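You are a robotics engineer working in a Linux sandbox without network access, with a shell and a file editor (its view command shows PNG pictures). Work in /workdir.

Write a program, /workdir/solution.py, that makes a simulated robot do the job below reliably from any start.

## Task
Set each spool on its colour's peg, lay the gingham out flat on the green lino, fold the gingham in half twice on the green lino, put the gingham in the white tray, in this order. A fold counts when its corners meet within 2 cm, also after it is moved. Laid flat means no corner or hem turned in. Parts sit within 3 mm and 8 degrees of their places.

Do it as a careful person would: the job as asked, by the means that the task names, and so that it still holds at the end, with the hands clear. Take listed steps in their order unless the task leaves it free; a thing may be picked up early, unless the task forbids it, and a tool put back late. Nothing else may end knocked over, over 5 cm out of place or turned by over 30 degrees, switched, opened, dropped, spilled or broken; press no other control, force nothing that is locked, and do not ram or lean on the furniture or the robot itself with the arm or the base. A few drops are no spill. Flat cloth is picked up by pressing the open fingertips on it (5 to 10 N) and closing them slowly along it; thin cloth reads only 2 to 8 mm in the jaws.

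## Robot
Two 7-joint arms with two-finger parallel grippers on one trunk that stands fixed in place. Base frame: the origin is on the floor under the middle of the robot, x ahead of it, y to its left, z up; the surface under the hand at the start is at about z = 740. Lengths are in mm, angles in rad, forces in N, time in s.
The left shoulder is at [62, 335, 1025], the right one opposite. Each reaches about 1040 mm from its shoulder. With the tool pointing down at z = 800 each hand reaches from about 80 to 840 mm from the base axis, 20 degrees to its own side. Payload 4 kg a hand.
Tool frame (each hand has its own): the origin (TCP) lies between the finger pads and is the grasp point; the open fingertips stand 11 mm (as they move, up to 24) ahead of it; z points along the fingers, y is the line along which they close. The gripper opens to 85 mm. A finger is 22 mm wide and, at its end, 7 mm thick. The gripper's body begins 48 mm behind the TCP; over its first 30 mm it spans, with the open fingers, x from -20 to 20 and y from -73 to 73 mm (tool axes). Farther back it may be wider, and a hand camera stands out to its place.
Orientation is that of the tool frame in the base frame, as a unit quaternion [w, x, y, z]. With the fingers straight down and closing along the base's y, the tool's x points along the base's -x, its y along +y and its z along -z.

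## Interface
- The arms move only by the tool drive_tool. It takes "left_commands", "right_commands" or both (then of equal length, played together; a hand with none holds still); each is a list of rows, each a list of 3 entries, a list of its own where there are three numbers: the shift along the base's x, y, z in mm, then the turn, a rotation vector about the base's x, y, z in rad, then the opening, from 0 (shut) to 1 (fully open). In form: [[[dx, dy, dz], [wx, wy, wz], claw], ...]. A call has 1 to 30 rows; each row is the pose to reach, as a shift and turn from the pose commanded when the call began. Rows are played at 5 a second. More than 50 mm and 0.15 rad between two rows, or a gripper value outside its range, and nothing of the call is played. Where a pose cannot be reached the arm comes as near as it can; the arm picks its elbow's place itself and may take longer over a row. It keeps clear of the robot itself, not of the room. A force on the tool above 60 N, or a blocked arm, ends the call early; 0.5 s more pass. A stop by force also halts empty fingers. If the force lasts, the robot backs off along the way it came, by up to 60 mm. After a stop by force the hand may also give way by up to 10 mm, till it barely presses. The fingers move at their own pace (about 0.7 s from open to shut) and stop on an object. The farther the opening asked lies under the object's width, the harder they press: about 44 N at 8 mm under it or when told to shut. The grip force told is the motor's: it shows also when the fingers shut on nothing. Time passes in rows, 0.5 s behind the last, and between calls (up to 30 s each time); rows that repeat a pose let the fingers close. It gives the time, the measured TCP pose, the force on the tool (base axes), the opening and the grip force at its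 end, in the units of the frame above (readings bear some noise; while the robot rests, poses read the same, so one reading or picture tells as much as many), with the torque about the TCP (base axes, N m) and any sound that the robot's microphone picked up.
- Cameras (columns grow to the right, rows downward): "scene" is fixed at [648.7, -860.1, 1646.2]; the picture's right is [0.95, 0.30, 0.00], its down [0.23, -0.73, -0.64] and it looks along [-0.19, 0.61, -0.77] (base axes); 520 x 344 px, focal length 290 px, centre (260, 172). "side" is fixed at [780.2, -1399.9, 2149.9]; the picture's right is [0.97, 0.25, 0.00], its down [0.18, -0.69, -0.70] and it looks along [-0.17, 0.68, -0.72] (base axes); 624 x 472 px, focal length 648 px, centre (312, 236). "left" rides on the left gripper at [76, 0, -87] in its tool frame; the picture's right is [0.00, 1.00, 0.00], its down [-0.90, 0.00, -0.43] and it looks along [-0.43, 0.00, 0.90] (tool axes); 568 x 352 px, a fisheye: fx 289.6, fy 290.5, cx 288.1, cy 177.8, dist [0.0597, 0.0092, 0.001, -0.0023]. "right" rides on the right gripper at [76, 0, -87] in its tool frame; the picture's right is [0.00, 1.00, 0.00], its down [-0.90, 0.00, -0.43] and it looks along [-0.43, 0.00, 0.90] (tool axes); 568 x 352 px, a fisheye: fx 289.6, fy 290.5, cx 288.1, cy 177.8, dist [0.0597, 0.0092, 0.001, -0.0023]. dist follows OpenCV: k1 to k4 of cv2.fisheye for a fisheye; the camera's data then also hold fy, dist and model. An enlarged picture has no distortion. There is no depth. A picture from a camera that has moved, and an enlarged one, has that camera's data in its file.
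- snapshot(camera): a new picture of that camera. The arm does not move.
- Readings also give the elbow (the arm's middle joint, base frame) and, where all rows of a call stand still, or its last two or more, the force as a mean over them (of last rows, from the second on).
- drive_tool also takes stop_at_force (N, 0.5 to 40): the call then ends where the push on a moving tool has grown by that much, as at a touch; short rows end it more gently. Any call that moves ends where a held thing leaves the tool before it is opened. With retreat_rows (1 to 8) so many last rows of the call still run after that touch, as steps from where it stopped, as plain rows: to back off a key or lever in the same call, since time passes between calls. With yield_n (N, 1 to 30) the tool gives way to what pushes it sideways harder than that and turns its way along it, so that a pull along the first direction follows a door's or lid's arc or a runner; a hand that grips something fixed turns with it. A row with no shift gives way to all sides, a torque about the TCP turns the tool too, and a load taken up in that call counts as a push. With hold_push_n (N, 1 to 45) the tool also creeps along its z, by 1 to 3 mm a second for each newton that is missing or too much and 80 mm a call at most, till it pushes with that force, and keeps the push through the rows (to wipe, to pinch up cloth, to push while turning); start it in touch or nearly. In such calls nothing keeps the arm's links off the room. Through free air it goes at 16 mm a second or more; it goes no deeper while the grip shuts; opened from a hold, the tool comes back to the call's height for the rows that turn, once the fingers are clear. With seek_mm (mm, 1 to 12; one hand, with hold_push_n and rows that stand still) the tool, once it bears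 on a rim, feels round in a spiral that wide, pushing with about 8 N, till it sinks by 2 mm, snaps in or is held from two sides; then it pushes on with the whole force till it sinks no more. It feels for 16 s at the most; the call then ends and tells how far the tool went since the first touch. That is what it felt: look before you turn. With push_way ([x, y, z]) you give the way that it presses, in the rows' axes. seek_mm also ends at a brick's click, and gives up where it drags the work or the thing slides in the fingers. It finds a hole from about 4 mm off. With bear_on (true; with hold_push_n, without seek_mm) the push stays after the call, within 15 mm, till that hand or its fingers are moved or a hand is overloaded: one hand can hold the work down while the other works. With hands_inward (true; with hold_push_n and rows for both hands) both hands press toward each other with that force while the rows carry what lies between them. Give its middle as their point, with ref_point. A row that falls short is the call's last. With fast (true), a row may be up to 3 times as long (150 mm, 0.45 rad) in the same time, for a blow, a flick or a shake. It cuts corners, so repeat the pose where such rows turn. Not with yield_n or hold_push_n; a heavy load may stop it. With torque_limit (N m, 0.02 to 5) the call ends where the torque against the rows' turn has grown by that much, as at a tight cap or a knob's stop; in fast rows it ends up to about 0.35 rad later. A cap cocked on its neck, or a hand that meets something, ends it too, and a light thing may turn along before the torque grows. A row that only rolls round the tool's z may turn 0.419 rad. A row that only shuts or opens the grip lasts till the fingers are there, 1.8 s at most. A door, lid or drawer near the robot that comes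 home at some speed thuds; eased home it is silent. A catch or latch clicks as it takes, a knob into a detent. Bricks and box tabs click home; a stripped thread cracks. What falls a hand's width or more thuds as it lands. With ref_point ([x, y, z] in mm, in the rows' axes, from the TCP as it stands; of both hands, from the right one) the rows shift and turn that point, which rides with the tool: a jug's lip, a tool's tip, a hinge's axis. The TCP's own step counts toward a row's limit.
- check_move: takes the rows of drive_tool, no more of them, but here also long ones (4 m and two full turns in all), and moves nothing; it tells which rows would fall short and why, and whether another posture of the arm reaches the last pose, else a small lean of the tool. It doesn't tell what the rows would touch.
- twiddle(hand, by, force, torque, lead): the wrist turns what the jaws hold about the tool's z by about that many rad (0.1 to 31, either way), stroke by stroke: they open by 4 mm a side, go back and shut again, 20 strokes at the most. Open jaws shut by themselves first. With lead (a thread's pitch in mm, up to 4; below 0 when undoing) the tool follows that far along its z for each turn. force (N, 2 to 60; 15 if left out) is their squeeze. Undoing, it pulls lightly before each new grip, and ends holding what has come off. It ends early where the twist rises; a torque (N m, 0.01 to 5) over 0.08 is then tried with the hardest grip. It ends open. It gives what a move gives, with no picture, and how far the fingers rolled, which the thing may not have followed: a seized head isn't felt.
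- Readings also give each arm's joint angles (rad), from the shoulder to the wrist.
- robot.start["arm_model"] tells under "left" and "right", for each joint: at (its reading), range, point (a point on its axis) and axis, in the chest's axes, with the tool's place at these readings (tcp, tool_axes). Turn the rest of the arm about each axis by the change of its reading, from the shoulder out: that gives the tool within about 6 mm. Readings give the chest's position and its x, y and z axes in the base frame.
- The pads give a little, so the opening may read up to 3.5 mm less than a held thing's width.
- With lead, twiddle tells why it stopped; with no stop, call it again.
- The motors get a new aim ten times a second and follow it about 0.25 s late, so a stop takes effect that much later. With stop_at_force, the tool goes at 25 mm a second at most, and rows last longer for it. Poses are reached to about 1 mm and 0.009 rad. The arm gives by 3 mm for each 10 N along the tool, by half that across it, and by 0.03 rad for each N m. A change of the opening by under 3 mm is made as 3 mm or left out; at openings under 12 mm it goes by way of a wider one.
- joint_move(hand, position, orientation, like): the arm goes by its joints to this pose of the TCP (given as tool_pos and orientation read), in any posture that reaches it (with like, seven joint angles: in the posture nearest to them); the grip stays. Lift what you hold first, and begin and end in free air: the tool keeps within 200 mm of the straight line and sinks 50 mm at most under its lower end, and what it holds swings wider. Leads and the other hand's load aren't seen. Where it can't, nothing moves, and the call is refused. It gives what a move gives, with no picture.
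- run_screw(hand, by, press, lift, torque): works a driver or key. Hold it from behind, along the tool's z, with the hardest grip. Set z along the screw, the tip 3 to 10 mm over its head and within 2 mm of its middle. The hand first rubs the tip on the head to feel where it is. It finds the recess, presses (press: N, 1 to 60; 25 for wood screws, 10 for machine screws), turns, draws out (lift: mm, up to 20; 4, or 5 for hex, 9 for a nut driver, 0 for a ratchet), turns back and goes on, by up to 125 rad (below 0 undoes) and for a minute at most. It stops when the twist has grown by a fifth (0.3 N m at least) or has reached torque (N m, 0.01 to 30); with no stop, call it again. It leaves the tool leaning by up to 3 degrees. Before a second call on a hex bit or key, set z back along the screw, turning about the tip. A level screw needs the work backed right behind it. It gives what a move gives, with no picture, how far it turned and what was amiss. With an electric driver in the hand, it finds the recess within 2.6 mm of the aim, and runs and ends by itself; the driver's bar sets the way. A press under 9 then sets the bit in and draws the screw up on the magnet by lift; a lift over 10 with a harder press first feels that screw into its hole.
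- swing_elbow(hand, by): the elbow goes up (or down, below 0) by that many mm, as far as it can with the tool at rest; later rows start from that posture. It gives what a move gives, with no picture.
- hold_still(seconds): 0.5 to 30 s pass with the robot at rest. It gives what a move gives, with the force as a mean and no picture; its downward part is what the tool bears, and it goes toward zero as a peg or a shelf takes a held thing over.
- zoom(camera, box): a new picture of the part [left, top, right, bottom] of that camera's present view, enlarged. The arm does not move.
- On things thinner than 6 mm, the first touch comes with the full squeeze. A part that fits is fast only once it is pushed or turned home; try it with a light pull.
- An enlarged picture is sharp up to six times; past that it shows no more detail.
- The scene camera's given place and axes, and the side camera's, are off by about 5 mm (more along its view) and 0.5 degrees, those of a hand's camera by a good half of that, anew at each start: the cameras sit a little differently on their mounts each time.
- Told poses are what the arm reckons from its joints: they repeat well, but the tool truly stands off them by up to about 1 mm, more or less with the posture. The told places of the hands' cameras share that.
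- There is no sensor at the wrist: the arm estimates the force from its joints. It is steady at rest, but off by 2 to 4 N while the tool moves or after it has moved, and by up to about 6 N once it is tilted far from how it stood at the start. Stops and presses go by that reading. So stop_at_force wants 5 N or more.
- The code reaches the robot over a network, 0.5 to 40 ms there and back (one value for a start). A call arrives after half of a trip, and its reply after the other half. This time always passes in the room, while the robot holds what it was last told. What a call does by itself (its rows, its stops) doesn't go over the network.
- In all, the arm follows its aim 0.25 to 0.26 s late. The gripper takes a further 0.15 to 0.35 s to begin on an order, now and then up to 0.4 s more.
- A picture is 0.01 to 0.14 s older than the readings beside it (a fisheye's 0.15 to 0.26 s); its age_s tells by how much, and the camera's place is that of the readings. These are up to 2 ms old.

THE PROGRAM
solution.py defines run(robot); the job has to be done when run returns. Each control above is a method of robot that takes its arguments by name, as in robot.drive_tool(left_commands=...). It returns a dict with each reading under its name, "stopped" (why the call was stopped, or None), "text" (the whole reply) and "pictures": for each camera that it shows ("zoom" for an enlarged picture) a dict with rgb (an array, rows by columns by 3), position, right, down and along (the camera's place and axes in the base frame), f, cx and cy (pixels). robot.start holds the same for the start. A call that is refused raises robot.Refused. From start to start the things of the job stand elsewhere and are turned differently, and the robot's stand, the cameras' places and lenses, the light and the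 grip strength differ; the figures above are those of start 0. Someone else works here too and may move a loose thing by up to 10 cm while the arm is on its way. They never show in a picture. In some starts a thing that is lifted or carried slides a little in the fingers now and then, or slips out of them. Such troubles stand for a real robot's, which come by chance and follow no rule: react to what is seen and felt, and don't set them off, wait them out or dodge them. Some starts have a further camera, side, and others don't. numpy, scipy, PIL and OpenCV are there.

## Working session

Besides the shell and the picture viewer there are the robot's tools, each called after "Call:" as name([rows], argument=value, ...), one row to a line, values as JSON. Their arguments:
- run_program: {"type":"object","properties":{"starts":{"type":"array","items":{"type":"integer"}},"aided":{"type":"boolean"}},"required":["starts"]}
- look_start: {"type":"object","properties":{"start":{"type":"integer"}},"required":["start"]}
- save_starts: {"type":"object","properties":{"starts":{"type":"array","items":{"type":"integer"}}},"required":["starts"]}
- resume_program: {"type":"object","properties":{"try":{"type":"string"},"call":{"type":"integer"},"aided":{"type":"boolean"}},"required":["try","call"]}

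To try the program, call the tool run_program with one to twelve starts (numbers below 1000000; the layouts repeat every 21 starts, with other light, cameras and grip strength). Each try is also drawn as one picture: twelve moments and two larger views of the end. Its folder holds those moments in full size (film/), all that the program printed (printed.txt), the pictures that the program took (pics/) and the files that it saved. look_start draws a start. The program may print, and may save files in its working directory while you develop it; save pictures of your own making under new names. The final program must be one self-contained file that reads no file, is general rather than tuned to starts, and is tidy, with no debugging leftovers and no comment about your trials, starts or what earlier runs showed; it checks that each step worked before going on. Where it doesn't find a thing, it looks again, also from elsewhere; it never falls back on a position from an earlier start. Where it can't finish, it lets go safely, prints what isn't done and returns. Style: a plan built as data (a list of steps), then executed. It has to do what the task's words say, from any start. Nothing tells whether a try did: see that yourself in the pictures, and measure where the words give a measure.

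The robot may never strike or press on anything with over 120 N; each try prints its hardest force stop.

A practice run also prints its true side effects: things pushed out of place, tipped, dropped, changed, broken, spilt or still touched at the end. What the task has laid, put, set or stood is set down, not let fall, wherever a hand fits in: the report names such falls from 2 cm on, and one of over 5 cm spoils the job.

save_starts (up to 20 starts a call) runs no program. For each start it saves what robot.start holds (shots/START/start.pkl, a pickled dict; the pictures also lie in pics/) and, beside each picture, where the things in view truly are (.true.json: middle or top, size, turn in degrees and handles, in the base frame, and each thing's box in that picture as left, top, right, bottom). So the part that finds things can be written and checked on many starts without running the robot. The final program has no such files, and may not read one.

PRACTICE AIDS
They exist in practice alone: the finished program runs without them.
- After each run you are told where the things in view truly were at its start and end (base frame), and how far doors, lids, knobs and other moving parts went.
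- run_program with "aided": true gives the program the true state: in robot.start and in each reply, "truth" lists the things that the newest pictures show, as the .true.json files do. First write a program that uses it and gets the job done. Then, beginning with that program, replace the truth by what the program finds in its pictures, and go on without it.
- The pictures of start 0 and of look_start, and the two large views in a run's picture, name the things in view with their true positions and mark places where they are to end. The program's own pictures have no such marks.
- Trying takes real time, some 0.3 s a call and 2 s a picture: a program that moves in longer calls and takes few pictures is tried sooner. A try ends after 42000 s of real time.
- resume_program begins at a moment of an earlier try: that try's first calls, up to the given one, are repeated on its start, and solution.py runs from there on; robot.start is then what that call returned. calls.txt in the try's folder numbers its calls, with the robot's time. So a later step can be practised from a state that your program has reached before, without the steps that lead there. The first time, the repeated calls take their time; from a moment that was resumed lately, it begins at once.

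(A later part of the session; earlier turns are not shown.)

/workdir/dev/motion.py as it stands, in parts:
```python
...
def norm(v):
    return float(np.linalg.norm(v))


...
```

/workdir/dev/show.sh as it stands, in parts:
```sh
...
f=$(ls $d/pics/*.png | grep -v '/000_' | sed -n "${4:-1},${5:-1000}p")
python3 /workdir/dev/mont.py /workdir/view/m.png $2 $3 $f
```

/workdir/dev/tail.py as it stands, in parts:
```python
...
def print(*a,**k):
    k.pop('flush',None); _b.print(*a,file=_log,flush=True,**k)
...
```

Call:
run_program(starts=[100,101,102,103,104,105,106,107,108,109,110,111], aided=true)

```text
start 100: the program ran to its end; ended at 1006 s after 536 calls; force stops 0; side effects: cover fabric is still touched; picture: runs/080_start100/film.png
truly, at the start (base frame, mm): red linen spool middle [385.0, 207.0, 765.0], turned -50.0 degrees; green linen spool middle [500.0, 269.0, 769.0], turned 87.0 degrees; blue linen spool middle [264.0, 201.0, 754.0], turned 164.0 degrees; yellow linen spool middle [304.0, 278.0, 769.0], turned 82.0 degrees; black linen spool middle [298.0, 190.0, 754.0], turned 172.0 degrees; gingham middle [663.0, 256.0, 761.0], its own corners [[684.0, 236.0, 743.0], [683.0, 131.0, 752.0], [720.0, 173.0, 741.0], [558.0, 339.0, 741.0]], 25% lying open; green lino top [490.0, -35.0, 740.0], turned -90.0 degrees; fabric tray top [423.0, -409.0, 744.0], turned -91.0 degrees; thread stand middle [393.0, 345.0, 772.0], turned -90.0 degrees; thread board middle [393.0, 305.0, 744.0], turned -90.0 degrees
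truly, at the end (base frame, mm): red linen spool middle [273.0, 345.0, 787.0], turned 39.0 degrees; green linen spool middle [334.0, 346.0, 787.0], turned 112.0 degrees; blue linen spool middle [393.0, 346.0, 787.0], turned -53.0 degrees; yellow linen spool middle [452.0, 345.0, 787.0], turned 172.0 degrees; black linen spool middle [513.0, 345.0, 787.0], turned -113.0 degrees; gingham middle [513.0, 66.0, 750.0], its own corners [[677.0, 182.0, 748.0], [543.0, 39.0, 741.0], [393.0, -87.0, 741.0], [502.0, 29.0, 748.0]], 37% lying open; green lino top [490.0, -35.0, 740.0], turned -90.0 degrees; fabric tray top [423.0, -409.0, 744.0], turned -91.0 degrees; binding leaflet middle [882.0, 200.0, 873.0], turned -90.0 degrees; thread board middle [393.0, 305.0, 744.0], turned -90.0 degrees; white tray middle [423.0, -409.0, 755.0], turned -91.0 degrees; thread stand middle [393.0, 346.0, 772.0], turned -90.0 degrees; yellow painting t-shirt middle [666.0, -360.0, 775.0], its own corners (two of the hem, then the upper outer ends) [[747.0, -364.0, 742.0], [671.0, -383.0, 741.0], [650.0, -261.0, 741.0], [727.0, -433.0, 743.0]], the middle of its top edge [574.0, -307.0, 742.0], 17% lying open

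start 101: the program ran to its end; ended at 1002 s after 522 calls; force stops 0; side effects: none; picture: runs/080_start101/film.png
truly, at the start (base frame, mm): red linen spool middle [446.0, 47.0, 754.0], turned 7.0 degrees; green linen spool middle [603.0, 89.0, 769.0], turned -80.0 degrees; blue linen spool middle [342.0, 88.0, 769.0], turned 58.0 degrees; yellow linen spool middle [436.0, 126.0, 769.0], turned 91.0 degrees; black linen spool middle [695.0, 103.0, 755.0], turned 85.0 degrees; gingham middle [795.0, 150.0, 760.0], its own corners [[812.0, 119.0, 744.0], [830.0, 25.0, 754.0], [835.0, 46.0, 775.0], [727.0, 255.0, 741.0]], 24% lying open; green lino top [590.0, -185.0, 740.0], turned -90.0 degrees; fabric tray top [503.0, -484.0, 744.0], turned -89.0 degrees; thread stand middle [493.0, 195.0, 772.0], turned -90.0 degrees; thread board middle [493.0, 155.0, 744.0], turned -90.0 degrees
truly, at the end (base frame, mm): red linen spool middle [372.0, 194.0, 787.0], turned 22.0 degrees; green linen spool middle [432.0, 194.0, 787.0], turned -50.0 degrees; blue linen spool middle [491.0, 194.0, 787.0], turned 114.0 degrees; yellow linen spool middle [552.0, 195.0, 787.0], turned -179.0 degrees; black linen spool middle [612.0, 195.0, 787.0], turned -158.0 degrees; gingham middle [526.0, -151.0, 750.0], its own corners [[359.0, 13.0, 741.0], [560.0, -167.0, 741.0], [668.0, -305.0, 741.0], [499.0, -39.0, 744.0]], 33% lying open; green lino top [590.0, -185.0, 740.0], turned -90.0 degrees; fabric tray top [503.0, -484.0, 744.0], turned -89.0 degrees; white tray middle [503.0, -484.0, 755.0], turned -89.0 degrees; thread stand middle [492.0, 195.0, 772.0], turned -90.0 degrees

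start 102: the program ran to its end; ended at 1001 s after 722 calls; force stops 0; side effects: none; picture: runs/080_start102/film.png
truly, at the start (base frame, mm): red linen spool middle [397.0, 169.0, 769.0], turned 23.0 degrees; green linen spool middle [566.0, 161.0, 761.0], turned -68.0 degrees; blue linen spool middle [245.0, 150.0, 769.0], turned 123.0 degrees; yellow linen spool middle [333.0, 157.0, 769.0], turned -90.0 degrees; black linen spool middle [502.0, 175.0, 769.0], turned 176.0 degrees; gingham middle [695.0, 200.0, 761.0], its own corners [[712.0, 170.0, 744.0], [730.0, 75.0, 754.0], [734.0, 96.0, 776.0], [627.0, 305.0, 741.0]], 24% lying open; green lino top [490.0, -135.0, 740.0], turned -90.0 degrees; fabric tray top [385.0, -453.0, 744.0], turned -99.0 degrees; thread stand middle [393.0, 245.0, 772.0], turned -90.0 degrees; thread board middle [393.0, 205.0, 744.0], turned -90.0 degrees; yellow painting t-shirt middle [666.0, -460.0, 775.0], its own corners (two of the hem, then the upper outer ends) [[747.0, -464.0, 742.0], [671.0, -483.0, 741.0], [650.0, -361.0, 741.0], [727.0, -533.0, 743.0]], the middle of its top edge [575.0, -407.0, 742.0], 17% lying open; white tray middle [385.0, -453.0, 755.0], turned -99.0 degrees; mailer leaflet middle [882.0, -370.0, 873.0], turned -90.0 degrees
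truly, at the end (base frame, mm): red linen spool middle [274.0, 245.0, 787.0], turned 113.0 degrees; green linen spool middle [333.0, 245.0, 787.0], turned -66.0 degrees; blue linen spool middle [303.0, 182.0, 769.0], turned 124.0 degrees; yellow linen spool middle [453.0, 245.0, 787.0], turned -67.0 degrees; black linen spool middle [513.0, 245.0, 787.0], turned -112.0 degrees; gingham middle [695.0, 200.0, 761.0], its own corners [[712.0, 170.0, 744.0], [730.0, 75.0, 754.0], [734.0, 96.0, 776.0], [627.0, 305.0, 741.0]], 24% lying open; green lino top [490.0, -135.0, 740.0], turned -90.0 degrees; fabric tray top [385.0, -453.0, 744.0], turned -99.0 degrees; binding leaflet middle [882.0, 100.0, 873.0], turned -90.0 degrees; white tray middle [385.0, -453.0, 755.0], turned -99.0 degrees; thread stand middle [393.0, 245.0, 772.0], turned -90.0 degrees; thread board middle [393.0, 205.0, 744.0], turned -90.0 degrees; wing nut middle [527.0, -670.0, 751.0], turned -10.0 degrees; yellow painting t-shirt middle [666.0, -460.0, 775.0], its own corners (two of the hem, then the upper outer ends) [[747.0, -464.0, 742.0], [671.0, -483.0, 741.0], [650.0, -361.0, 741.0], [727.0, -533.0, 743.0]], the middle of its top edge [575.0, -407.0, 742.0], 17% lying open; black collar middle [495.0, -715.0, 746.0], turned -90.0 degrees; wing nut middle [592.0, -670.0, 751.0], turned 7.0 degrees

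start 103: the program ran to its end; ended at 1002 s after 531 calls; force stops 0; side effects: cover fabric is still touched; picture: runs/080_start103/film.png
truly, at the start (base frame, mm): red linen spool middle [392.0, 276.0, 769.0], turned -134.0 degrees; green linen spool middle [541.0, 287.0, 769.0], turned 42.0 degrees; blue linen spool middle [246.0, 334.0, 769.0], turned -114.0 degrees; yellow linen spool middle [333.0, 307.0, 769.0], turned -90.0 degrees; black linen spool middle [472.0, 300.0, 769.0], turned 100.0 degrees; gingham middle [674.0, 359.0, 760.0], its own corners [[694.0, 324.0, 741.0], [689.0, 229.0, 757.0], [726.0, 262.0, 765.0], [578.0, 420.0, 741.0]], 23% lying open; green lino top [490.0, 15.0, 740.0], turned -90.0 degrees; fabric tray top [369.0, -353.0, 744.0], turned -94.0 degrees; thread stand middle [393.0, 395.0, 772.0], turned -90.0 degrees; thread board middle [393.0, 355.0, 744.0], turned -90.0 degrees
truly, at the end (base frame, mm): red linen spool middle [274.0, 395.0, 787.0], turned -180.0 degrees; green linen spool middle [334.0, 394.0, 787.0], turned 42.0 degrees; blue linen spool middle [394.0, 394.0, 787.0], turned -174.0 degrees; yellow linen spool middle [454.0, 395.0, 787.0], turned -55.0 degrees; black linen spool middle [514.0, 395.0, 787.0], turned 114.0 degrees; gingham middle [605.0, 23.0, 754.0], its own corners [[600.0, -155.0, 746.0], [518.0, -138.0, 743.0], [521.0, 206.0, 742.0], [531.0, 176.0, 750.0]], 42% lying open; green lino top [490.0, 15.0, 740.0], turned -90.0 degrees; fabric tray top [369.0, -353.0, 744.0], turned -94.0 degrees; yellow painting t-shirt middle [666.0, -310.0, 775.0], its own corners (two of the hem, then the upper outer ends) [[747.0, -314.0, 742.0], [671.0, -333.0, 741.0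], [650.0, -211.0, 741.0], [727.0, -383.0, 743.0]], the middle of its top edge [574.0, -257.0, 742.0], 17% lying open; binding leaflet middle [882.0, 250.0, 873.0], turned -90.0 degrees; mailer leaflet middle [882.0, -220.0, 873.0], turned -90.0 degrees; thread board middle [393.0, 355.0, 744.0], turned -90.0 degrees; thread stand middle [394.0, 395.0, 772.0], turned -90.0 degrees; white tray middle [369.0, -353.0, 755.0], turned -94.0 degrees; binding board middle [695.0, 15.0, 417.0], turned -90.0 degrees; wing nut middle [657.0, -520.0, 751.0], turned -2.0 degrees

start 104: the program ran to its end; ended at 1001 s after 508 calls; force stops 0; side effects: cover fabric is still touched; picture: runs/080_start104/film.png
truly, at the start (base frame, mm): red linen spool middle [404.0, 137.0, 754.0], turned -7.0 degrees; green linen spool middle [627.0, 175.0, 754.0], turned 87.0 degrees; blue linen spool middle [323.0, 207.0, 769.0], turned -90.0 degrees; yellow linen spool middle [496.0, 157.0, 761.0], turned -144.0 degrees; black linen spool middle [503.0, 207.0, 769.0], turned -90.0 degrees; gingham middle [745.0, 250.0, 761.0], its own corners [[762.0, 219.0, 744.0], [780.0, 125.0, 754.0], [784.0, 146.0, 776.0], [677.0, 355.0, 741.0]], 24% lying open; green lino top [540.0, -85.0, 740.0], turned -90.0 degrees; fabric tray top [461.0, -389.0, 744.0], turned -94.0 degrees; thread stand middle [443.0, 295.0, 772.0], turned -90.0 degrees; thread board middle [443.0, 255.0, 744.0], turned -90.0 degrees
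truly, at the end (base frame, mm): red linen spool middle [323.0, 297.0, 787.0], turned -23.0 degrees; green linen spool middle [383.0, 296.0, 787.0], turned -158.0 degrees; blue linen spool middle [442.0, 296.0, 787.0], turned -68.0 degrees; yellow linen spool middle [502.0, 297.0, 787.0], turned -58.0 degrees; black linen spool middle [562.0, 297.0, 787.0], turned -68.0 degrees; gingham middle [646.0, -39.0, 747.0], its own corners [[659.0, -257.0, 750.0], [502.0, -23.0, 747.0], [706.0, 208.0, 741.0], [507.0, -35.0, 760.0]], 42% lying open; green lino top [540.0, -85.0, 740.0], turned -90.0 degrees; fabric tray top [460.0, -411.0, 744.0], turned -94.0 degrees; yellow painting t-shirt middle [716.0, -410.0, 775.0], its own corners (two of the hem, then the upper outer ends) [[797.0, -415.0, 742.0], [721.0, -433.0, 741.0], [700.0, -312.0, 741.0], [777.0, -483.0, 743.0]], the middle of its top edge [624.0, -357.0, 742.0], 17% lying open; mailer leaflet middle [932.0, -320.0, 873.0], turned -90.0 degrees; white tray middle [460.0, -411.0, 755.0], turned -94.0 degrees; thread board middle [443.0, 255.0, 744.0], turned -90.0 degrees; wing nut middle [642.0, -620.0, 751.0], turned 7.0 degrees; wing nut middle [707.0, -620.0, 751.0], turned -2.0 degrees; wing nut middle [577.0, -620.0, 751.0], turned -10.0 degrees; thread stand middle [442.0, 296.0, 772.0], turned -90.0 degrees

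start 105: the program ran to its end; ended at 1000 s after 507 calls; force stops 0; side effects: cover fabric is still touched; picture: runs/080_start105/film.png
truly, at the start (base frame, mm): red linen spool middle [565.0, 176.0, 769.0], turned 163.0 degrees; green linen spool middle [574.0, 238.0, 769.0], turned -177.0 degrees; blue linen spool middle [334.0, 231.0, 769.0], turned -153.0 degrees; yellow linen spool middle [383.0, 207.0, 769.0], turned -90.0 degrees; black linen spool middle [503.0, 207.0, 769.0], turned -90.0 degrees; gingham middle [723.0, 247.0, 761.0], its own corners [[741.0, 226.0, 743.0], [740.0, 115.0, 752.0], [776.0, 162.0, 754.0], [647.0, 346.0, 741.0]], 26% lying open; green lino top [540.0, -85.0, 740.0], turned -90.0 degrees; fabric tray top [432.0, -390.0, 744.0], turned -80.0 degrees; thread stand middle [443.0, 295.0, 772.0], turned -90.0 degrees; thread board middle [443.0, 255.0, 744.0], turned -90.0 degrees; white tray middle [432.0, -390.0, 755.0], turned -80.0 degrees
truly, at the end (base frame, mm): red linen spool middle [326.0, 295.0, 787.0], turned 178.0 degrees; green linen spool middle [386.0, 295.0, 787.0], turned -103.0 degrees; blue linen spool middle [447.0, 295.0, 787.0], turned -93.0 degrees; yellow linen spool middle [506.0, 295.0, 787.0], turned 1.0 degrees; black linen spool middle [566.0, 295.0, 787.0], turned -68.0 degrees; gingham middle [640.0, -9.0, 756.0], its own corners [[654.0, -228.0, 747.0], [505.0, -37.0, 741.0], [690.0, 227.0, 745.0], [525.0, -11.0, 748.0]], 37% lying open; green lino top [540.0, -85.0, 740.0], turned -90.0 degrees; fabric tray top [438.0, -417.0, 744.0], turned -80.0 degrees; yellow painting t-shirt middle [716.0, -410.0, 775.0], its own corners (two of the hem, then the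 upper outer ends) [[797.0, -414.0, 742.0], [721.0, -433.0, 741.0], [700.0, -311.0, 741.0], [777.0, -483.0, 743.0]], the middle of its top edge [624.0, -357.0, 742.0], 17% lying open; thread board middle [443.0, 255.0, 744.0], turned -90.0 degrees; thread stand middle [446.0, 295.0, 772.0], turned -90.0 degrees; binding leaflet middle [932.0, 150.0, 873.0], turned -90.0 degrees; mailer leaflet middle [932.0, -320.0, 873.0], turned -90.0 degrees; white tray middle [438.0, -417.0, 755.0], turned -80.0 degrees; wing nut middle [642.0, -620.0, 751.0], turned 7.0 degrees; wing nut middle [707.0, -620.0, 751.0], turned -2.0 degrees

start 106: the program ran to its end; ended at 1001 s after 530 calls; force stops 0; side effects: cover fabric is still touched; picture: runs/080_start106/film.png
truly, at the start (base frame, mm): red linen spool middle [443.0, 257.0, 769.0], turned -90.0 degrees; green linen spool middle [572.0, 240.0, 769.0], turned -147.0 degrees; blue linen spool middle [291.0, 243.0, 769.0], turned -75.0 degrees; yellow linen spool middle [385.0, 226.0, 769.0], turned -132.0 degrees; black linen spool middle [503.0, 257.0, 769.0], turned -90.0 degrees; gingham middle [727.0, 241.0, 766.0], its own corners [[738.0, 214.0, 751.0], [773.0, 113.0, 759.0], [767.0, 150.0, 770.0], [643.0, 315.0, 742.0]], 17% lying open; green lino top [540.0, -35.0, 740.0], turned -90.0 degrees; fabric tray top [425.0, -282.0, 744.0], turned -101.0 degrees; thread stand middle [443.0, 345.0, 772.0], turned -90.0 degrees; thread board middle [443.0, 305.0, 744.0], turned -90.0 degrees; white tray middle [425.0, -282.0, 755.0], turned -101.0 degrees
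truly, at the end (base frame, mm): red linen spool middle [322.0, 345.0, 787.0], turned -66.0 degrees; green linen spool middle [382.0, 346.0, 787.0], turned -113.0 degrees; blue linen spool middle [443.0, 346.0, 787.0], turned -69.0 degrees; yellow linen spool middle [503.0, 346.0, 787.0], turned -148.0 degrees; black linen spool middle [562.0, 346.0, 787.0], turned -67.0 degrees; gingham middle [526.0, -28.0, 751.0], its own corners [[465.0, -86.0, 749.0], [455.0, 206.0, 749.0], [447.0, -98.0, 743.0], [682.0, -147.0, 762.0]], 47% lying open; green lino top [540.0, -35.0, 740.0], turned -90.0 degrees; fabric tray top [417.0, -325.0, 744.0], turned -101.0 degrees; thread board middle [443.0, 305.0, 744.0], turned -90.0 degrees; thread stand middle [443.0, 346.0, 772.0], turned -90.0 degrees; yellow painting t-shirt middle [716.0, -360.0, 775.0], its own corners (two of the hem, then the upper outer ends) [[797.0, -365.0, 742.0], [721.0, -383.0, 741.0], [700.0, -262.0, 741.0], [777.0, -433.0, 743.0]], the middle of its top edge [624.0, -307.0, 742.0], 17% lying open; mailer leaflet middle [932.0, -270.0, 873.0], turned -90.0 degrees; white tray middle [417.0, -325.0, 755.0], turned -101.0 degrees; binding leaflet middle [932.0, 200.0, 873.0], turned -90.0 degrees; wing nut middle [642.0, -570.0, 751.0], turned 7.0 degrees; wing nut middle [707.0, -570.0, 751.0], turned -2.0 degrees

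start 107: the program ran to its end; ended at 1000 s after 504 calls; force stops 0; side effects: cover fabric is still touched; picture: runs/080_start107/film.png
truly, at the start (base frame, mm): red linen spool middle [493.0, 257.0, 769.0], turned -90.0 degrees; green linen spool middle [660.0, 212.0, 765.0], turned 92.0 degrees; blue linen spool middle [345.0, 234.0, 769.0], turned 107.0 degrees; yellow linen spool middle [433.0, 257.0, 769.0], turned -90.0 degrees; black linen spool middle [553.0, 257.0, 769.0], turned -90.0 degrees; gingham middle [795.0, 300.0, 761.0], its own corners [[812.0, 270.0, 744.0], [830.0, 175.0, 754.0], [834.0, 196.0, 776.0], [727.0, 405.0, 741.0]], 24% lying open; green lino top [590.0, -35.0, 740.0], turned -90.0 degrees; fabric tray top [474.0, -397.0, 744.0], turned -83.0 degrees; thread stand middle [493.0, 345.0, 772.0], turned -90.0 degrees; thread board middle [493.0, 305.0, 744.0], turned -90.0 degrees
truly, at the end (base frame, mm): red linen spool middle [372.0, 343.0, 787.0], turned -67.0 degrees; green linen spool middle [433.0, 343.0, 787.0], turned 156.0 degrees; blue linen spool middle [493.0, 343.0, 787.0], turned 121.0 degrees; yellow linen spool middle [552.0, 343.0, 787.0], turned -66.0 degrees; black linen spool middle [613.0, 343.0, 787.0], turned -69.0 degrees; gingham middle [557.0, 21.0, 752.0], its own corners [[448.0, -149.0, 741.0], [485.0, 32.0, 743.0], [668.0, 206.0, 747.0], [481.0, 47.0, 744.0]], 43% lying open; green lino top [590.0, -35.0, 740.0], turned -90.0 degrees; fabric tray top [474.0, -397.0, 744.0], turned -83.0 degrees; thread board middle [493.0, 305.0, 744.0], turned -90.0 degrees; thread stand middle [493.0, 343.0, 772.0], turned -90.0 degrees; white tray middle [474.0, -397.0, 755.0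], turned -83.0 degrees; binding leaflet middle [982.0, 200.0, 873.0], turned -90.0 degrees; yellow painting t-shirt middle [766.0, -360.0, 775.0], its own corners (two of the hem, then the upper outer ends) [[847.0, -364.0, 742.0], [771.0, -383.0, 741.0], [750.0, -261.0, 741.0], [827.0, -433.0, 743.0]], the middle of its top edge [674.0, -307.0, 742.0], 17% lying open

start 108: the program ran to its end; ended at 1004 s after 507 calls; force stops 0; side effects: cover fabric is still touched; picture: runs/080_start108/film.png
truly, at the start (base frame, mm): red linen spool middle [467.0, 180.0, 769.0], turned -33.0 degrees; green linen spool middle [593.0, 149.0, 769.0], turned 59.0 degrees; blue linen spool middle [528.0, 172.0, 769.0], turned -179.0 degrees; yellow linen spool middle [383.0, 157.0, 769.0], turned -90.0 degrees; black linen spool middle [509.0, 128.0, 769.0], turned 93.0 degrees; gingham middle [745.0, 200.0, 761.0], its own corners [[762.0, 169.0, 744.0], [780.0, 75.0, 754.0], [784.0, 96.0, 776.0], [677.0, 305.0, 741.0]], 24% lying open; green lino top [540.0, -135.0, 740.0], turned -90.0 degrees; fabric tray top [403.0, -512.0, 744.0], turned -93.0 degrees; thread stand middle [443.0, 245.0, 772.0], turned -90.0 degrees; thread board middle [443.0, 205.0, 744.0], turned -90.0 degrees
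truly, at the end (base frame, mm): red linen spool middle [322.0, 245.0, 787.0], turned 22.0 degrees; green linen spool middle [382.0, 244.0, 787.0], turned 66.0 degrees; blue linen spool middle [441.0, 244.0, 787.0], turned -78.0 degrees; yellow linen spool middle [502.0, 244.0, 787.0], turned -69.0 degrees; black linen spool middle [562.0, 244.0, 787.0], turned 111.0 degrees; gingham middle [505.0, -107.0, 743.0], its own corners [[691.0, -285.0, 741.0], [684.0, 63.0, 752.0], [323.0, 29.0, 741.0], [326.0, -242.0, 746.0]], 89% lying open; green lino top [540.0, -135.0, 740.0], turned -90.0 degrees; fabric tray top [403.0, -512.0, 744.0], turned -93.0 degrees; thread board middle [443.0, 205.0, 744.0], turned -90.0 degrees; thread stand middle [441.0, 244.0, 772.0], turned -90.0 degrees; white tray middle [403.0, -512.0, 755.0], turned -93.0 degrees

start 109: the program ran to its end; ended at 1004 s after 539 calls; force stops 0; side effects: cover fabric is still touched; picture: runs/080_start109/film.png
truly, at the start (base frame, mm): red linen spool middle [379.0, 232.0, 769.0], turned 12.0 degrees; green linen spool middle [465.0, 138.0, 754.0], turned -167.0 degrees; blue linen spool middle [530.0, 192.0, 769.0], turned -165.0 degrees; yellow linen spool middle [333.0, 207.0, 769.0], turned -90.0 degrees; black linen spool middle [240.0, 157.0, 764.0], turned 125.0 degrees; gingham middle [675.0, 193.0, 767.0], its own corners [[686.0, 162.0, 742.0], [698.0, 64.0, 761.0], [712.0, 88.0, 771.0], [596.0, 295.0, 743.0]], 16% lying open; green lino top [490.0, -85.0, 740.0], turned -90.0 degrees; fabric tray top [360.0, -432.0, 744.0], turned -98.0 degrees; thread stand middle [393.0, 295.0, 772.0], turned -90.0 degrees; thread board middle [393.0, 255.0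, 744.0], turned -90.0 degrees
truly, at the end (base frame, mm): red linen spool middle [259.0, 336.0, 787.0], turned 149.0 degrees; green linen spool middle [307.0, 371.0, 787.0], turned -122.0 degrees; blue linen spool middle [356.0, 407.0, 787.0], turned -122.0 degrees; yellow linen spool middle [404.0, 442.0, 787.0], turned -77.0 degrees; black linen spool middle [451.0, 478.0, 787.0], turned 179.0 degrees; gingham middle [646.0, 33.0, 753.0], its own corners [[662.0, 262.0, 745.0], [515.0, 49.0, 749.0], [662.0, -194.0, 752.0], [482.0, 22.0, 751.0]], 41% lying open; green lino top [490.0, -85.0, 740.0], turned -90.0 degrees; fabric tray top [360.0, -432.0, 744.0], turned -98.0 degrees; yellow painting t-shirt middle [666.0, -410.0, 775.0], its own corners (two of the hem, then the upper outer ends) [[747.0, -414.0, 742.0], [671.0, -433.0, 741.0], [650.0, -311.0, 741.0], [727.0, -483.0, 743.0]], the middle of its top edge [574.0, -357.0, 742.0], 17% lying open; binding leaflet middle [882.0, 150.0, 873.0], turned -90.0 degrees; mailer leaflet middle [882.0, -320.0, 873.0], turned -90.0 degrees; thread board middle [377.0, 342.0, 744.0], turned -65.0 degrees; thread stand middle [355.0, 407.0, 772.0], turned -54.0 degrees; white tray middle [360.0, -432.0, 755.0], turned -98.0 degrees; wing nut middle [657.0, -620.0, 751.0], turned -2.0 degrees; wing nut middle [592.0, -620.0, 751.0], turned 7.0 degrees

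start 110: the program ran to its end; ended at 1003 s after 505 calls; force stops 0; side effects: cover fabric is still touched; picture: runs/080_start110/film.png
truly, at the start (base frame, mm): red linen spool middle [406.0, 126.0, 769.0], turned -19.0 degrees; green linen spool middle [507.0, 123.0, 769.0], turned -77.0 degrees; blue linen spool middle [243.0, 76.0, 769.0], turned -35.0 degrees; yellow linen spool middle [333.0, 107.0, 769.0], turned -90.0 degrees; black linen spool middle [586.0, 40.0, 754.0], turned -175.0 degrees; gingham middle [695.0, 150.0, 761.0], its own corners [[712.0, 119.0, 744.0], [730.0, 25.0, 754.0], [734.0, 46.0, 776.0], [627.0, 255.0, 741.0]], 24% lying open; green lino top [490.0, -185.0, 740.0], turned -90.0 degrees; fabric tray top [417.0, -521.0, 744.0], turned -88.0 degrees; thread stand middle [393.0, 195.0, 772.0], turned -90.0 degrees; thread board middle [393.0, 155.0, 744.0], turned -90.0 degrees
truly, at the end (base frame, mm): red linen spool middle [271.0, 194.0, 787.0], turned 67.0 degrees; green linen spool middle [332.0, 195.0, 787.0], turned 13.0 degrees; blue linen spool middle [392.0, 195.0, 787.0], turned 23.0 degrees; yellow linen spool middle [451.0, 195.0, 787.0], turned -68.0 degrees; black linen spool middle [511.0, 195.0, 787.0], turned 66.0 degrees; gingham middle [807.0, -133.0, 963.0], its own corners [[792.0, -57.0, 794.0], [828.0, -79.0, 1060.0], [781.0, -257.0, 1071.0], [795.0, -274.0, 784.0]], 11% lying open; green lino top [490.0, -185.0, 740.0], turned -90.0 degrees; fabric tray top [417.0, -521.0, 744.0], turned -88.0 degrees; binding leaflet middle [882.0, 50.0, 873.0], turned -90.0 degrees; mailer leaflet middle [882.0, -420.0, 873.0], turned -90.0 degrees

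start 111: the program ran to its end; ended at 1002 s after 504 calls; force stops 0; side effects: none; picture: runs/080_start111/film.png
truly, at the start (base frame, mm): red linen spool middle [443.0, 207.0, 769.0], turned -90.0 degrees; green linen spool middle [596.0, 128.0, 754.0], turned 179.0 degrees; blue linen spool middle [323.0, 207.0, 769.0], turned -90.0 degrees; yellow linen spool middle [374.0, 236.0, 769.0], turned 98.0 degrees; black linen spool middle [503.0, 207.0, 769.0], turned -90.0 degrees; gingham middle [729.0, 203.0, 760.0], its own corners [[753.0, 173.0, 741.0], [737.0, 75.0, 755.0], [762.0, 110.0, 757.0], [609.0, 318.0, 742.0]], 27% lying open; green lino top [540.0, -85.0, 740.0], turned -90.0 degrees; fabric tray top [441.0, -406.0, 744.0], turned -84.0 degrees; thread stand middle [443.0, 295.0, 772.0], turned -90.0 degrees; thread board middle [443.0, 255.0, 744.0], turned -90.0 degrees
truly, at the end (base frame, mm): red linen spool middle [324.0, 295.0, 787.0], turned -67.0 degrees; green linen spool middle [383.0, 295.0, 787.0], turned -127.0 degrees; blue linen spool middle [444.0, 295.0, 787.0], turned -90.0 degrees; yellow linen spool middle [503.0, 294.0, 787.0], turned -171.0 degrees; black linen spool middle [564.0, 295.0, 787.0], turned -69.0 degrees; gingham middle [515.0, -49.0, 742.0], its own corners [[331.0, 129.0, 748.0], [333.0, -223.0, 743.0], [695.0, -228.0, 747.0], [698.0, 120.0, 741.0]], 97% lying open; green lino top [540.0, -85.0, 740.0], turned -90.0 degrees; fabric tray top [441.0, -406.0, 744.0], turned -84.0 degrees; white tray middle [441.0, -406.0, 755.0], turned -84.0 degrees; thread stand middle [444.0, 295.0, 772.0], turned -90.0 degrees; wing nut middle [577.0, -620.0, 751.0], turned -10.0 degrees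; thread board middle [443.0, 255.0, 744.0], turned -90.0 degrees; black collar middle [545.0, -665.0, 746.0], turned -90.0 degrees; wing nut middle [642.0, -620.0, 751.0], turned 7.0 degrees; black collar middle [610.0, -665.0, 746.0], turned -90.0 degrees; red journal middle [615.0, -745.0, 801.0], turned -180.0 degrees
```

```bash
cd /workdir && python3 dev/sum.py 80 99
```

```text
080_start100 L16 NOK42 NOK110 <110:spools: a pose is out of reach> NOK111 NOK134 <134:spools: a pose is out of reach> NOK135 |make@389 |lay@413 s29/55 heap tr NOK281 <281:gingham: a pose is out of reach> s35/62 tr <309:gingham: a corner is no longer where it was seen> s37/136 heap tr tr ^ s32/97 tr ^ ^ s88/19 ^ s103/10 ^ s101/11 ^ s104/13 ^ s100/8 ^ s104/17 tr <535:ABORT> t999
080_start101 L17 NOK149 <149:spools: a pose is out of reach> NOK150 NOK205 |make@336 |lay@359 s28/45 heap tr NOK255 <255:gingham: the cloth is not in the fingers> s37/48 heap heap tr <278:gingham: no second corner is free> s20/39 heap tr <298:gingham: no second corner is free> s24/18 tr ^ ^ s78/34 ^ s100/8 ^ s102/5 |fold@734 F(d-1,6 b-1,9 f6)=6 |fold@766 F(d54,29 b2,34 f51)=133 <435:could not fold it in half again: the corners do not meet> |lay@817 s32/65 tr ^ s71/28 <479:gingham: a corner is no longer where it was seen> s71/31 tr <509:gingham: the cloth is not in the fingers> s34/22 <521:ABORT> t998
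080_start102 L18 <30:spools: the fingers missed the spool> <133:spools: no loose spool is in sight> <133:spools: no loose spool is in sight> <133:spools: no loose spool is in sight> <133:spools: no loose spool is in sight> <133:spools: no loose spool is in sight> <133:spools: no loose spool is in sight> <133:spools: no loose spool is in sight> <133:could not set each spool on its peg: not on their pegs: blue> <369:spools: no loose spool is in sight> <369:spools: no loose spool is in sight> <369:spools: no loose spool is in sight> <369:spools: no loose spool is in sight> <369:spools: no loose spool is in sight> <369:spools: no loose spool is in sight> <369:spools: no loose spool is in sight> <369:spools: no loose spool is in sight> <369:spools: no loose spool is in sight> <369:spools: no loose spool is in sight> <369:ABORT> t523
080_start103 L19 <49:spools: the fingers missed the spool> |make@214 |lay@239 s2/52 heap tr tr ^ s49/13 tr ^ ^ s88/31 ^ s92/15 ^ s80/13 <299:gingham: a corner is no longer where it was seen> s80/13 tr ^ ^ ^ s86/12 ^ s102/13 ^ s100/7 |fold@764 F(d5,5 b3,12 f10)=17 |fold@797 F(d8,7 b1,4 f6)=38 |put@837 F(d7,9 b4,5 f5)=38 T487 F(d21,5 b-1,8 f14)=34 <471:could not put the gingham in the tray: the corners do not me> |lay@884 s24/17 heap heap tr tr ^ <531:ABORT> t1002
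080_start104 L20 NOK64 <64:spools: a pose is out of reach> NOK65 <76:spools: the fingers missed the spool> NOK213 <213:spools: a pose is out of reach> |make@402 |lay@454 s26/53 heap tr tr ^ ^ s64/68 tr <364:gingham: a corner is no longer where it was seen> s35/40 heap heap tr tr ^ s32/55 heap heap tr <430:gingham: no second corner is free> s26/28 tr <455:gingham: no second corner is free> s20/20 heap tr tr ^ <506:ABORT> t996
080_start105 L0 <49:spools: the fingers missed the spool> |make@218 |lay@271 s28/27 heap tr tr ^ NOK230 <230:gingham: a pose is out of reach> s39/34 tr ^ NOK271 <271:gingham: a pose is out of reach> NOK274 s66/139 ^ s95/14 ^ s102/12 ^ s64/22 tr ^ ^ <395:gingham: a corner is no longer where it was seen> s37/39 heap heap tr tr ^ <455:gingham: a corner is no longer where it was seen> s47/59 heap heap tr tr ^ <507:ABORT> t1000
080_start106 L1 NOK124 |make@185 |lay@238 s16/32 heap tr <183:gingham: no second corner is free> s23/50 heap heap tr tr ^ ^ ^ s90/16 ^ s102/8 ^ s101/12 ^ s104/16 ^ s98/13 ^ s100/20 tr ^ ^ s88/38 ^ s88/15 ^ s89/11 tr ^ <501:gingham: a corner is no longer where it was seen> s52/81 tr <529:ABORT> t998
080_start107 L2 |make@211 |lay@246 s24/31 heap tr tr ^ ^ ^ s81/12 ^ s76/53 ^ s78/142 tr ^ ^ s31/24 heap heap tr tr ^ s70/74 ^ s40/16 <417:gingham: a corner is no longer where it was seen> s57/121 tr ^ NOK458 <458:gingham: a pose is out of reach> s15/25 heap heap tr tr <503:ABORT> t998
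080_start108 L3 NOK127 |make@196 |lay@220 s26/39 heap tr tr ^ ^ s48/67 tr NOK241 <241:gingham: the cloth is not in the fingers> s33/67 heap heap tr tr ^ ^ ^ s63/40 tr ^ ^ s31/24 heap heap tr tr ^ NOK421 <421:gingham: a pose is out of reach> s50/32 ^ s87/16 ^ s93/11 ^ s100/7 <503:ABORT> t994
080_start109 L4 NOK143 <143:spools: a pose is out of reach> NOK144 <155:spools: the fingers met something> <169:spools: the fingers met something> <183:spools: the fingers met something> <197:spools: the fingers met something> <211:spools: the fingers met something> <225:spools: the fingers met something> <239:spools: the fingers met something> <239:could not set each spool on its peg: not on their pegs: gree> |make@442 |lay@468 s16/24 heap tr tr ^ ^ s89/38 NOK363 <363:gingham: a pose is out of reach> s89/38 ^ s85/43 tr ^ ^ s78/43 ^ s78/32 ^ s67/14 tr ^ s57/13 tr ^ <539:ABORT> t1004
080_start110 L5 NOK45 |make@230 |lay@254 s27/50 heap tr tr ^ ^ s63/11 tr ^ ^ s82/12 ^ s98/18 ^ s99/9 ^ s93/6 ^ s95/12 ^ s94/5 tr ^ ^ s75/21 tr ^ s89/30 ^ s88/35 <504:ABORT> t998
080_start111 L6 |make@224 |lay@248 s29/95 heap tr tr ^ ^ s39/23 heap heap tr tr ^ s17/29 tr ^ s36/15 tr ^ ^ ^ <373:gingham: a corner is no longer where it was seen> s38/78 <384:gingham: the gingham is not in sight> s24/43 heap heap tr tr ^ ^ s81/8 ^ s56/32 <488:gingham: a corner is no longer where it was seen> s53/6 <501:gingham: a corner is no longer where it was seen> <501:ABORT> t996
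```

```bash
cd /workdir
cat > dev/seq.py <<'E'
import sys,glob,cv2,numpy as np,os
# python3 dev/seq.py SIZE COLS PATTERN run_dir[:first-last] ...
size,cols,pat=int(sys.argv[1]),int(sys.argv[2]),sys.argv[3]; T=[]
for a in sys.argv[4:]:
    d,_,r=a.partition(':'); lo,hi=map(int,r.split('-')) if r else (0,9999)
    for f in sorted(glob.glob(f'/workdir/runs/{d}/[{pat}][0-9]*.jpg'),key=lambda f:int(os.path.basename(f)[1:-4])):
        n=int(os.path.basename(f)[1:-4])
        if not lo<=n<=hi: continue
        im=cv2.imread(f)
        if len(im)==660: im=im[40:-40,40:-40]
        for k in range(max(1,round(im.shape[1]/im.shape[0]))):
            i=cv2.resize(im[:,k*len(im):(k+1)*len(im)],(size,size),interpolation=cv2.INTER_AREA)
            cv2.putText(i,f"{d.split('start')[-1]}:{n}",(2,13),0,0.45,(0,0,0),3); cv2.putText(i,f"{d.split('start')[-1]}:{n}",(2,13),0,0.45,(255,255,255),1); T.append(i)
    if os.environ.get('ROW'): T+=[T[0]*0]*(-len(T)%cols)
T+=[T[0]*0]*(-len(T)%cols); cv2.imwrite('/workdir/view/m.png',np.vstack([np.hstack(T[i:i+cols]) for i in range(0,len(T),cols)])); print(len(T))
E
python3 dev/seq.py 215 7 v 080_start107 080_start111
```

```text
49
```

View /workdir/view/m.png

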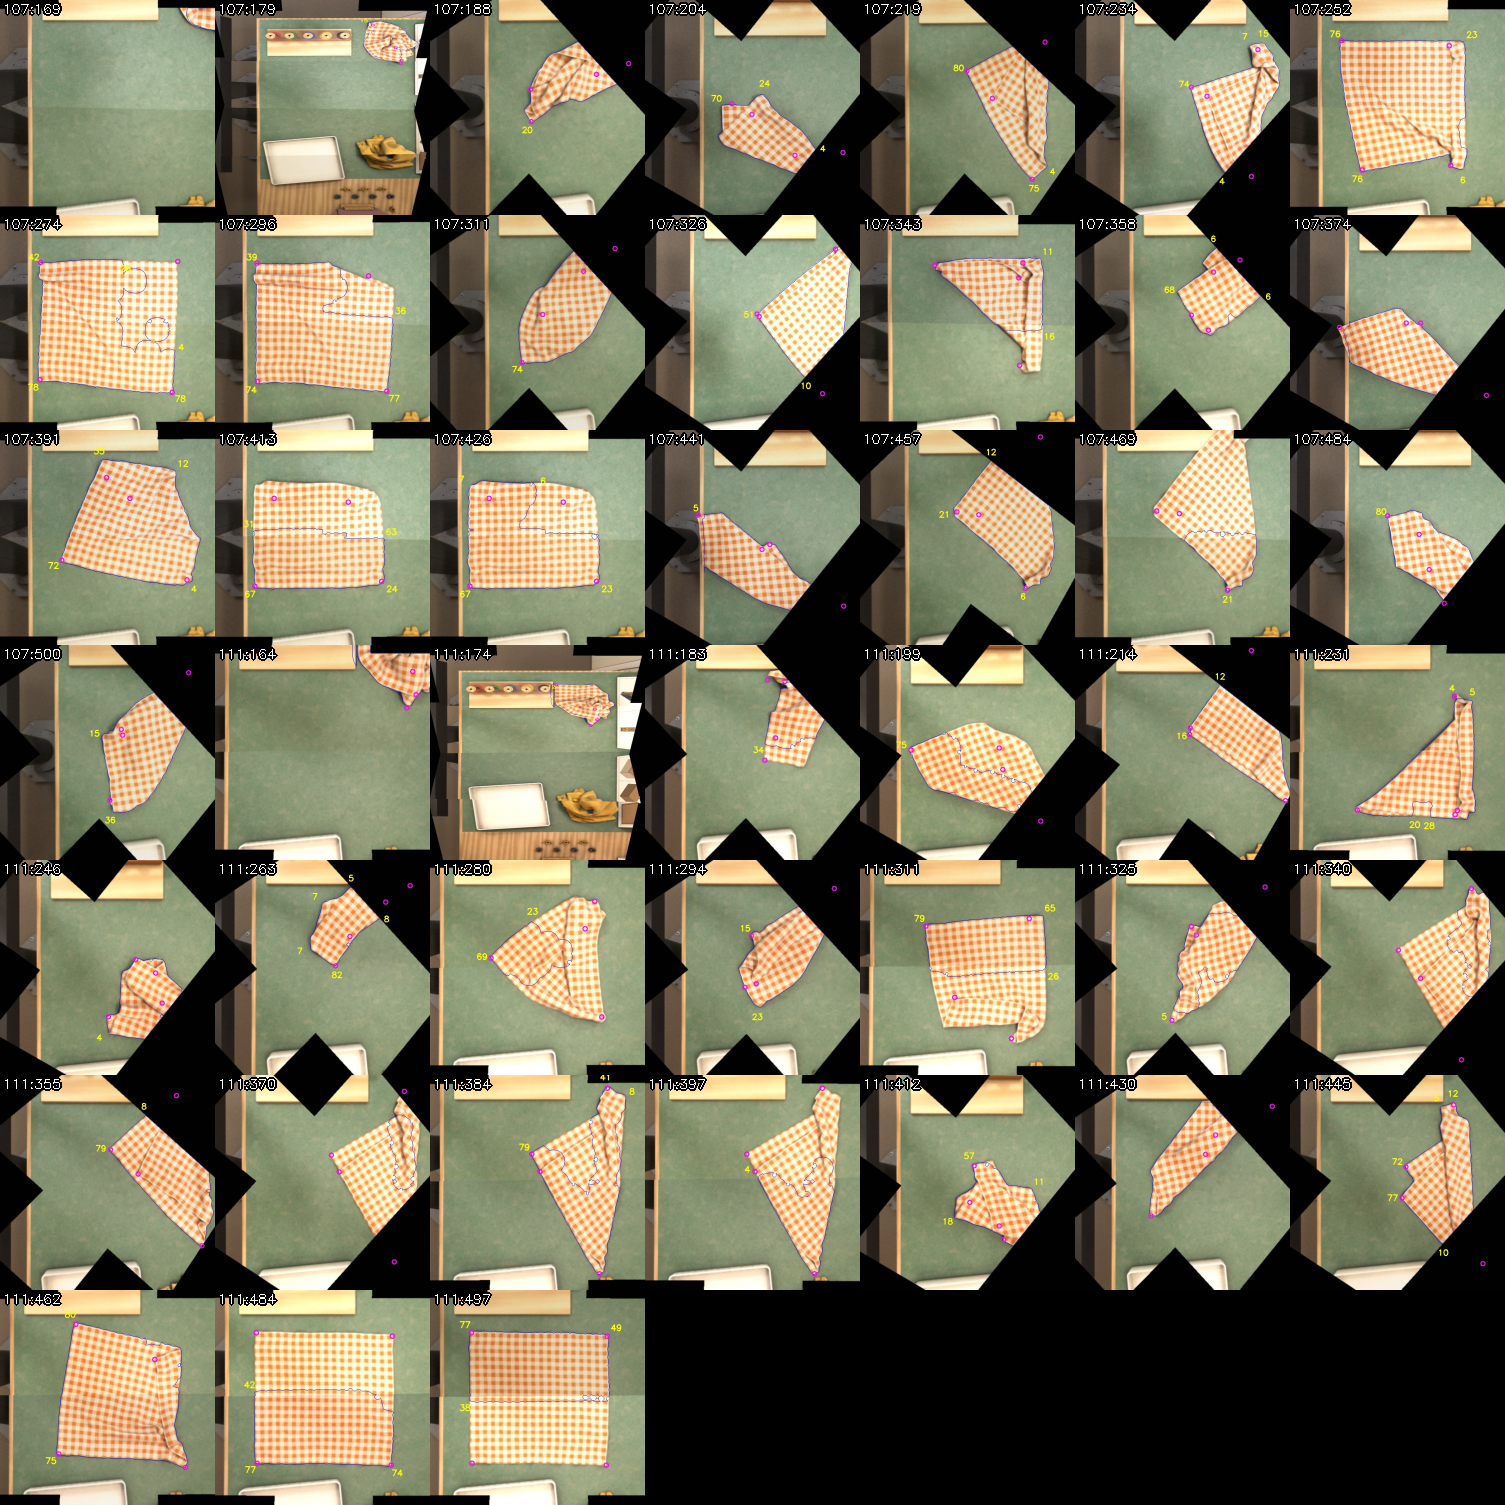

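```bash
cd /workdir && cat > dev/held.py <<'E'
import sys,re,glob,ast,numpy as np
for d in sorted(glob.glob(f'/workdir/runs/{sys.argv[1]}_start*')):
    out=[]
    for l in open(d+'/log.txt'):
        m=re.match(r'\[(\d+) t(\d+)\] (taut|trailed|pinched|smoothed|heap) (.*?) ?(\[\[.*\]\]) (\S+)',l)
        if l.startswith('  sheet'): w=l.split(); out.append(f"s{float(w[-1])*100:.0f}")
        if not m: continue
        C=np.array(ast.literal_eval(m[5])); H={h:(np.array(ast.literal_eval(p)),w) for h,p,w in re.findall(r'([lr])(\[.*?\]) w(\S+)',m[4])}
        def near(p): D=np.linalg.norm(C-(p-[0,0,12]),axis=1); return ''.join('ABCD'[i] for i in np.argsort(D) if D[i]<75) or '-'
        if m[3]=='taut': out.append(f"{m[1]}:{near(H['l'][0])}+{near(H['r'][0])}({np.linalg.norm(H['l'][0]-H['r'][0]):.0f},{H['l'][1]},{H['r'][1]})")
        if m[3]=='trailed': out+= [f"t{near(p)}" for p,w in H.values()]
    print(d[-3:],' '.join(out))
E
python3 dev/held.py 080
```

```text
100 s29 t- s35 tA s37 t- tB 354:B+AC(269,2.9,4.9) s32 tD 385:D+B(436,3.6,3.2) 400:A+B(236,2.3,2.3) s88 420:D+C(249,2.9,2.9) s103 442:A+B(239,2.3,3.6) s101 464:D+C(248,2.9,2.9) s104 486:A+B(242,2.9,2.9) s100 508:D+C(250,2.9,2.3) s104 tA
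101 s28 t- s37 t- s20 t- s24 tA 332:C+A(438,2.4,2.9) 347:C+B(261,2.4,2.4) s78 367:D+A(265,2.9,2.9) s100 389:C+B(260,2.4,2.4) s102 s32 t- 468:-+D(347,3.3,2.4) s71 s71 tC s34
102 
103 s2 tC tD 194:C+-(297,2.9,3.5) s49 tA 226:C+A(438,2.3,2.9) 242:C+B(271,2.3,2.3) s88 262:D+A(242,2.3,2.0) s92 284:C+B(250,2.3,2.3) s80 s80 tB 331:D+B(438,3.2,3.5) 346:D+B(431,3.2,10.7) 361:A+B(232,2.9,10.7) s86 381:D+C(249,2.3,2.9) s102 403:A+B(238,2.3,2.9) s100 s24 t- t- 530:-+-(251,3.5,2.9)
104 s26 t- tA 323:C+A(438,2.8,8.0) 338:C+D(279,2.8,2.8) s64 tA s35 t- tA 411:A+C(334,3.6,3.2) s32 t- s26 tB s20 tB tC 500:C+A(438,2.8,2.8)
105 s28 t- tA 223:C+-(420,2.8,2.8) s39 tB 264:B+D(439,2.0,2.8) s66 294:B+A(249,2.8,3.2) s95 316:C+D(233,11.6,2.4) s102 338:B+A(235,2.8,2.8) s64 tC 371:C+A(438,2.8,3.6) 386:C+A(438,3.2,3.2) s37 t- tA 446:C+A(403,2.8,2.4) s47 t- tC 506:C+A(430,3.2,4.4)
106 s16 t- s23 t- tD 231:B+D(441,2.9,2.9) 246:B+D(439,3.2,3.5) 261:A+D(297,1.9,3.5) s90 281:B+C(255,2.9,2.4) s102 303:A+D(251,3.2,2.9) s101 325:B+C(259,9.1,2.4) s104 347:A+D(260,3.5,2.9) s98 369:B+C(257,2.4,2.9) s100 tA 402:A+C(438,2.9,1.9) 417:B+C(268,3.5,2.4) s88 437:A+D(222,9.1,2.9) s88 459:A+D(222,9.1,8.8) s89 tB 492:B+D(439,2.4,2.9) s52 tD
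107 s24 t- tA 213:-+-(398,2.3,2.3) 228:-+A(437,2.3,2.0) 244:B+A(273,3.1,2.0) s81 264:C+D(244,2.3,2.3) s76 286:C+D(212,2.3,2.7) s78 tD 320:D+B(438,2.3,3.1) 335:AC+B(246,4.3,3.1) s31 t- tB 383:-+B(312,4.7,2.7) s70 403:-+A(188,2.7,2.3) s40 s57 tA 451:C+A(439,3.1,3.1) s15 t- tC
108 s26 t- tA 195:C+A(438,2.3,1.6) 210:C+BD(263,2.3,2.3) s48 tA s33 t- tC 289:-+A(394,2.1,2.1) 304:-+A(377,2.3,2.3) 319:-+B(307,2.8,2.1) s63 tA 351:C+A(398,3.7,3.9) 366:-+B(284,3.2,3.9) s31 tD tB 414:B+D(435,3.7,3.2) s50 444:C+D(204,3.2,2.1) s87 466:C+D(209,2.8,3.7) s93 488:B+A(237,2.3,2.3) s100
109 s16 t- tA 338:C+A(438,3.3,3.3) 354:C+D(302,2.0,3.3) s89 s89 384:C+-(199,2.6,2.6) s85 tC 417:C+A(409,3.3,2.3) 432:D+A(278,2.3,2.3) s78 452:C+-(207,2.6,2.6) s78 474:D+A(188,2.6,3.6) s67 tD 507:D+C(263,2.6,3.6) s57 tA 538:A+C(440,2.6,3.6)
110 s27 t- tD 212:B+-(405,3.2,2.0) 227:B+A(244,3.2,3.2) s63 tD 259:-+D(438,2.4,3.2) 274:-+C(309,2.4,2.0) s82 294:A+D(259,3.2,2.8) s98 316:B+C(250,2.8,2.8) s99 338:A+D(252,2.4,9.9) s93 360:B+C(246,2.8,2.4) s95 382:A+D(242,3.2,6.0) s94 tD 417:B+D(438,2.4,2.8) 432:B+A(247,2.8,2.4) s75 tD 464:A+D(321,2.4,2.4) s89 484:-+C(211,2.4,2.4) s88
111 s29 t- tB 208:D+B(439,2.5,3.1) 223:D+CA(260,2.5,3.1) s39 t- tDC 272:D+A(277,3.9,2.5) s17 tB 303:B+C(276,2.5,3.1) s36 tA 334:A+-(424,2.5,2.8) 349:A+-(410,3.1,2.8) 364:A+C(437,3.1,2.5) s38 s24 t- tA 439:A+C(419,3.6,2.8) 454:D+C(251,1.7,2.5) s81 474:A+B(246,2.8,2.8) s56 s53
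```

```bash
cd /workdir && ROW=1 python3 dev/seq.py 250 6 v 080_start100:405-525 080_start106:265-385 080_start110:280-395 080_start103:245-305 080_start109:360-490 080_start105:280-350
```

```text
42
```

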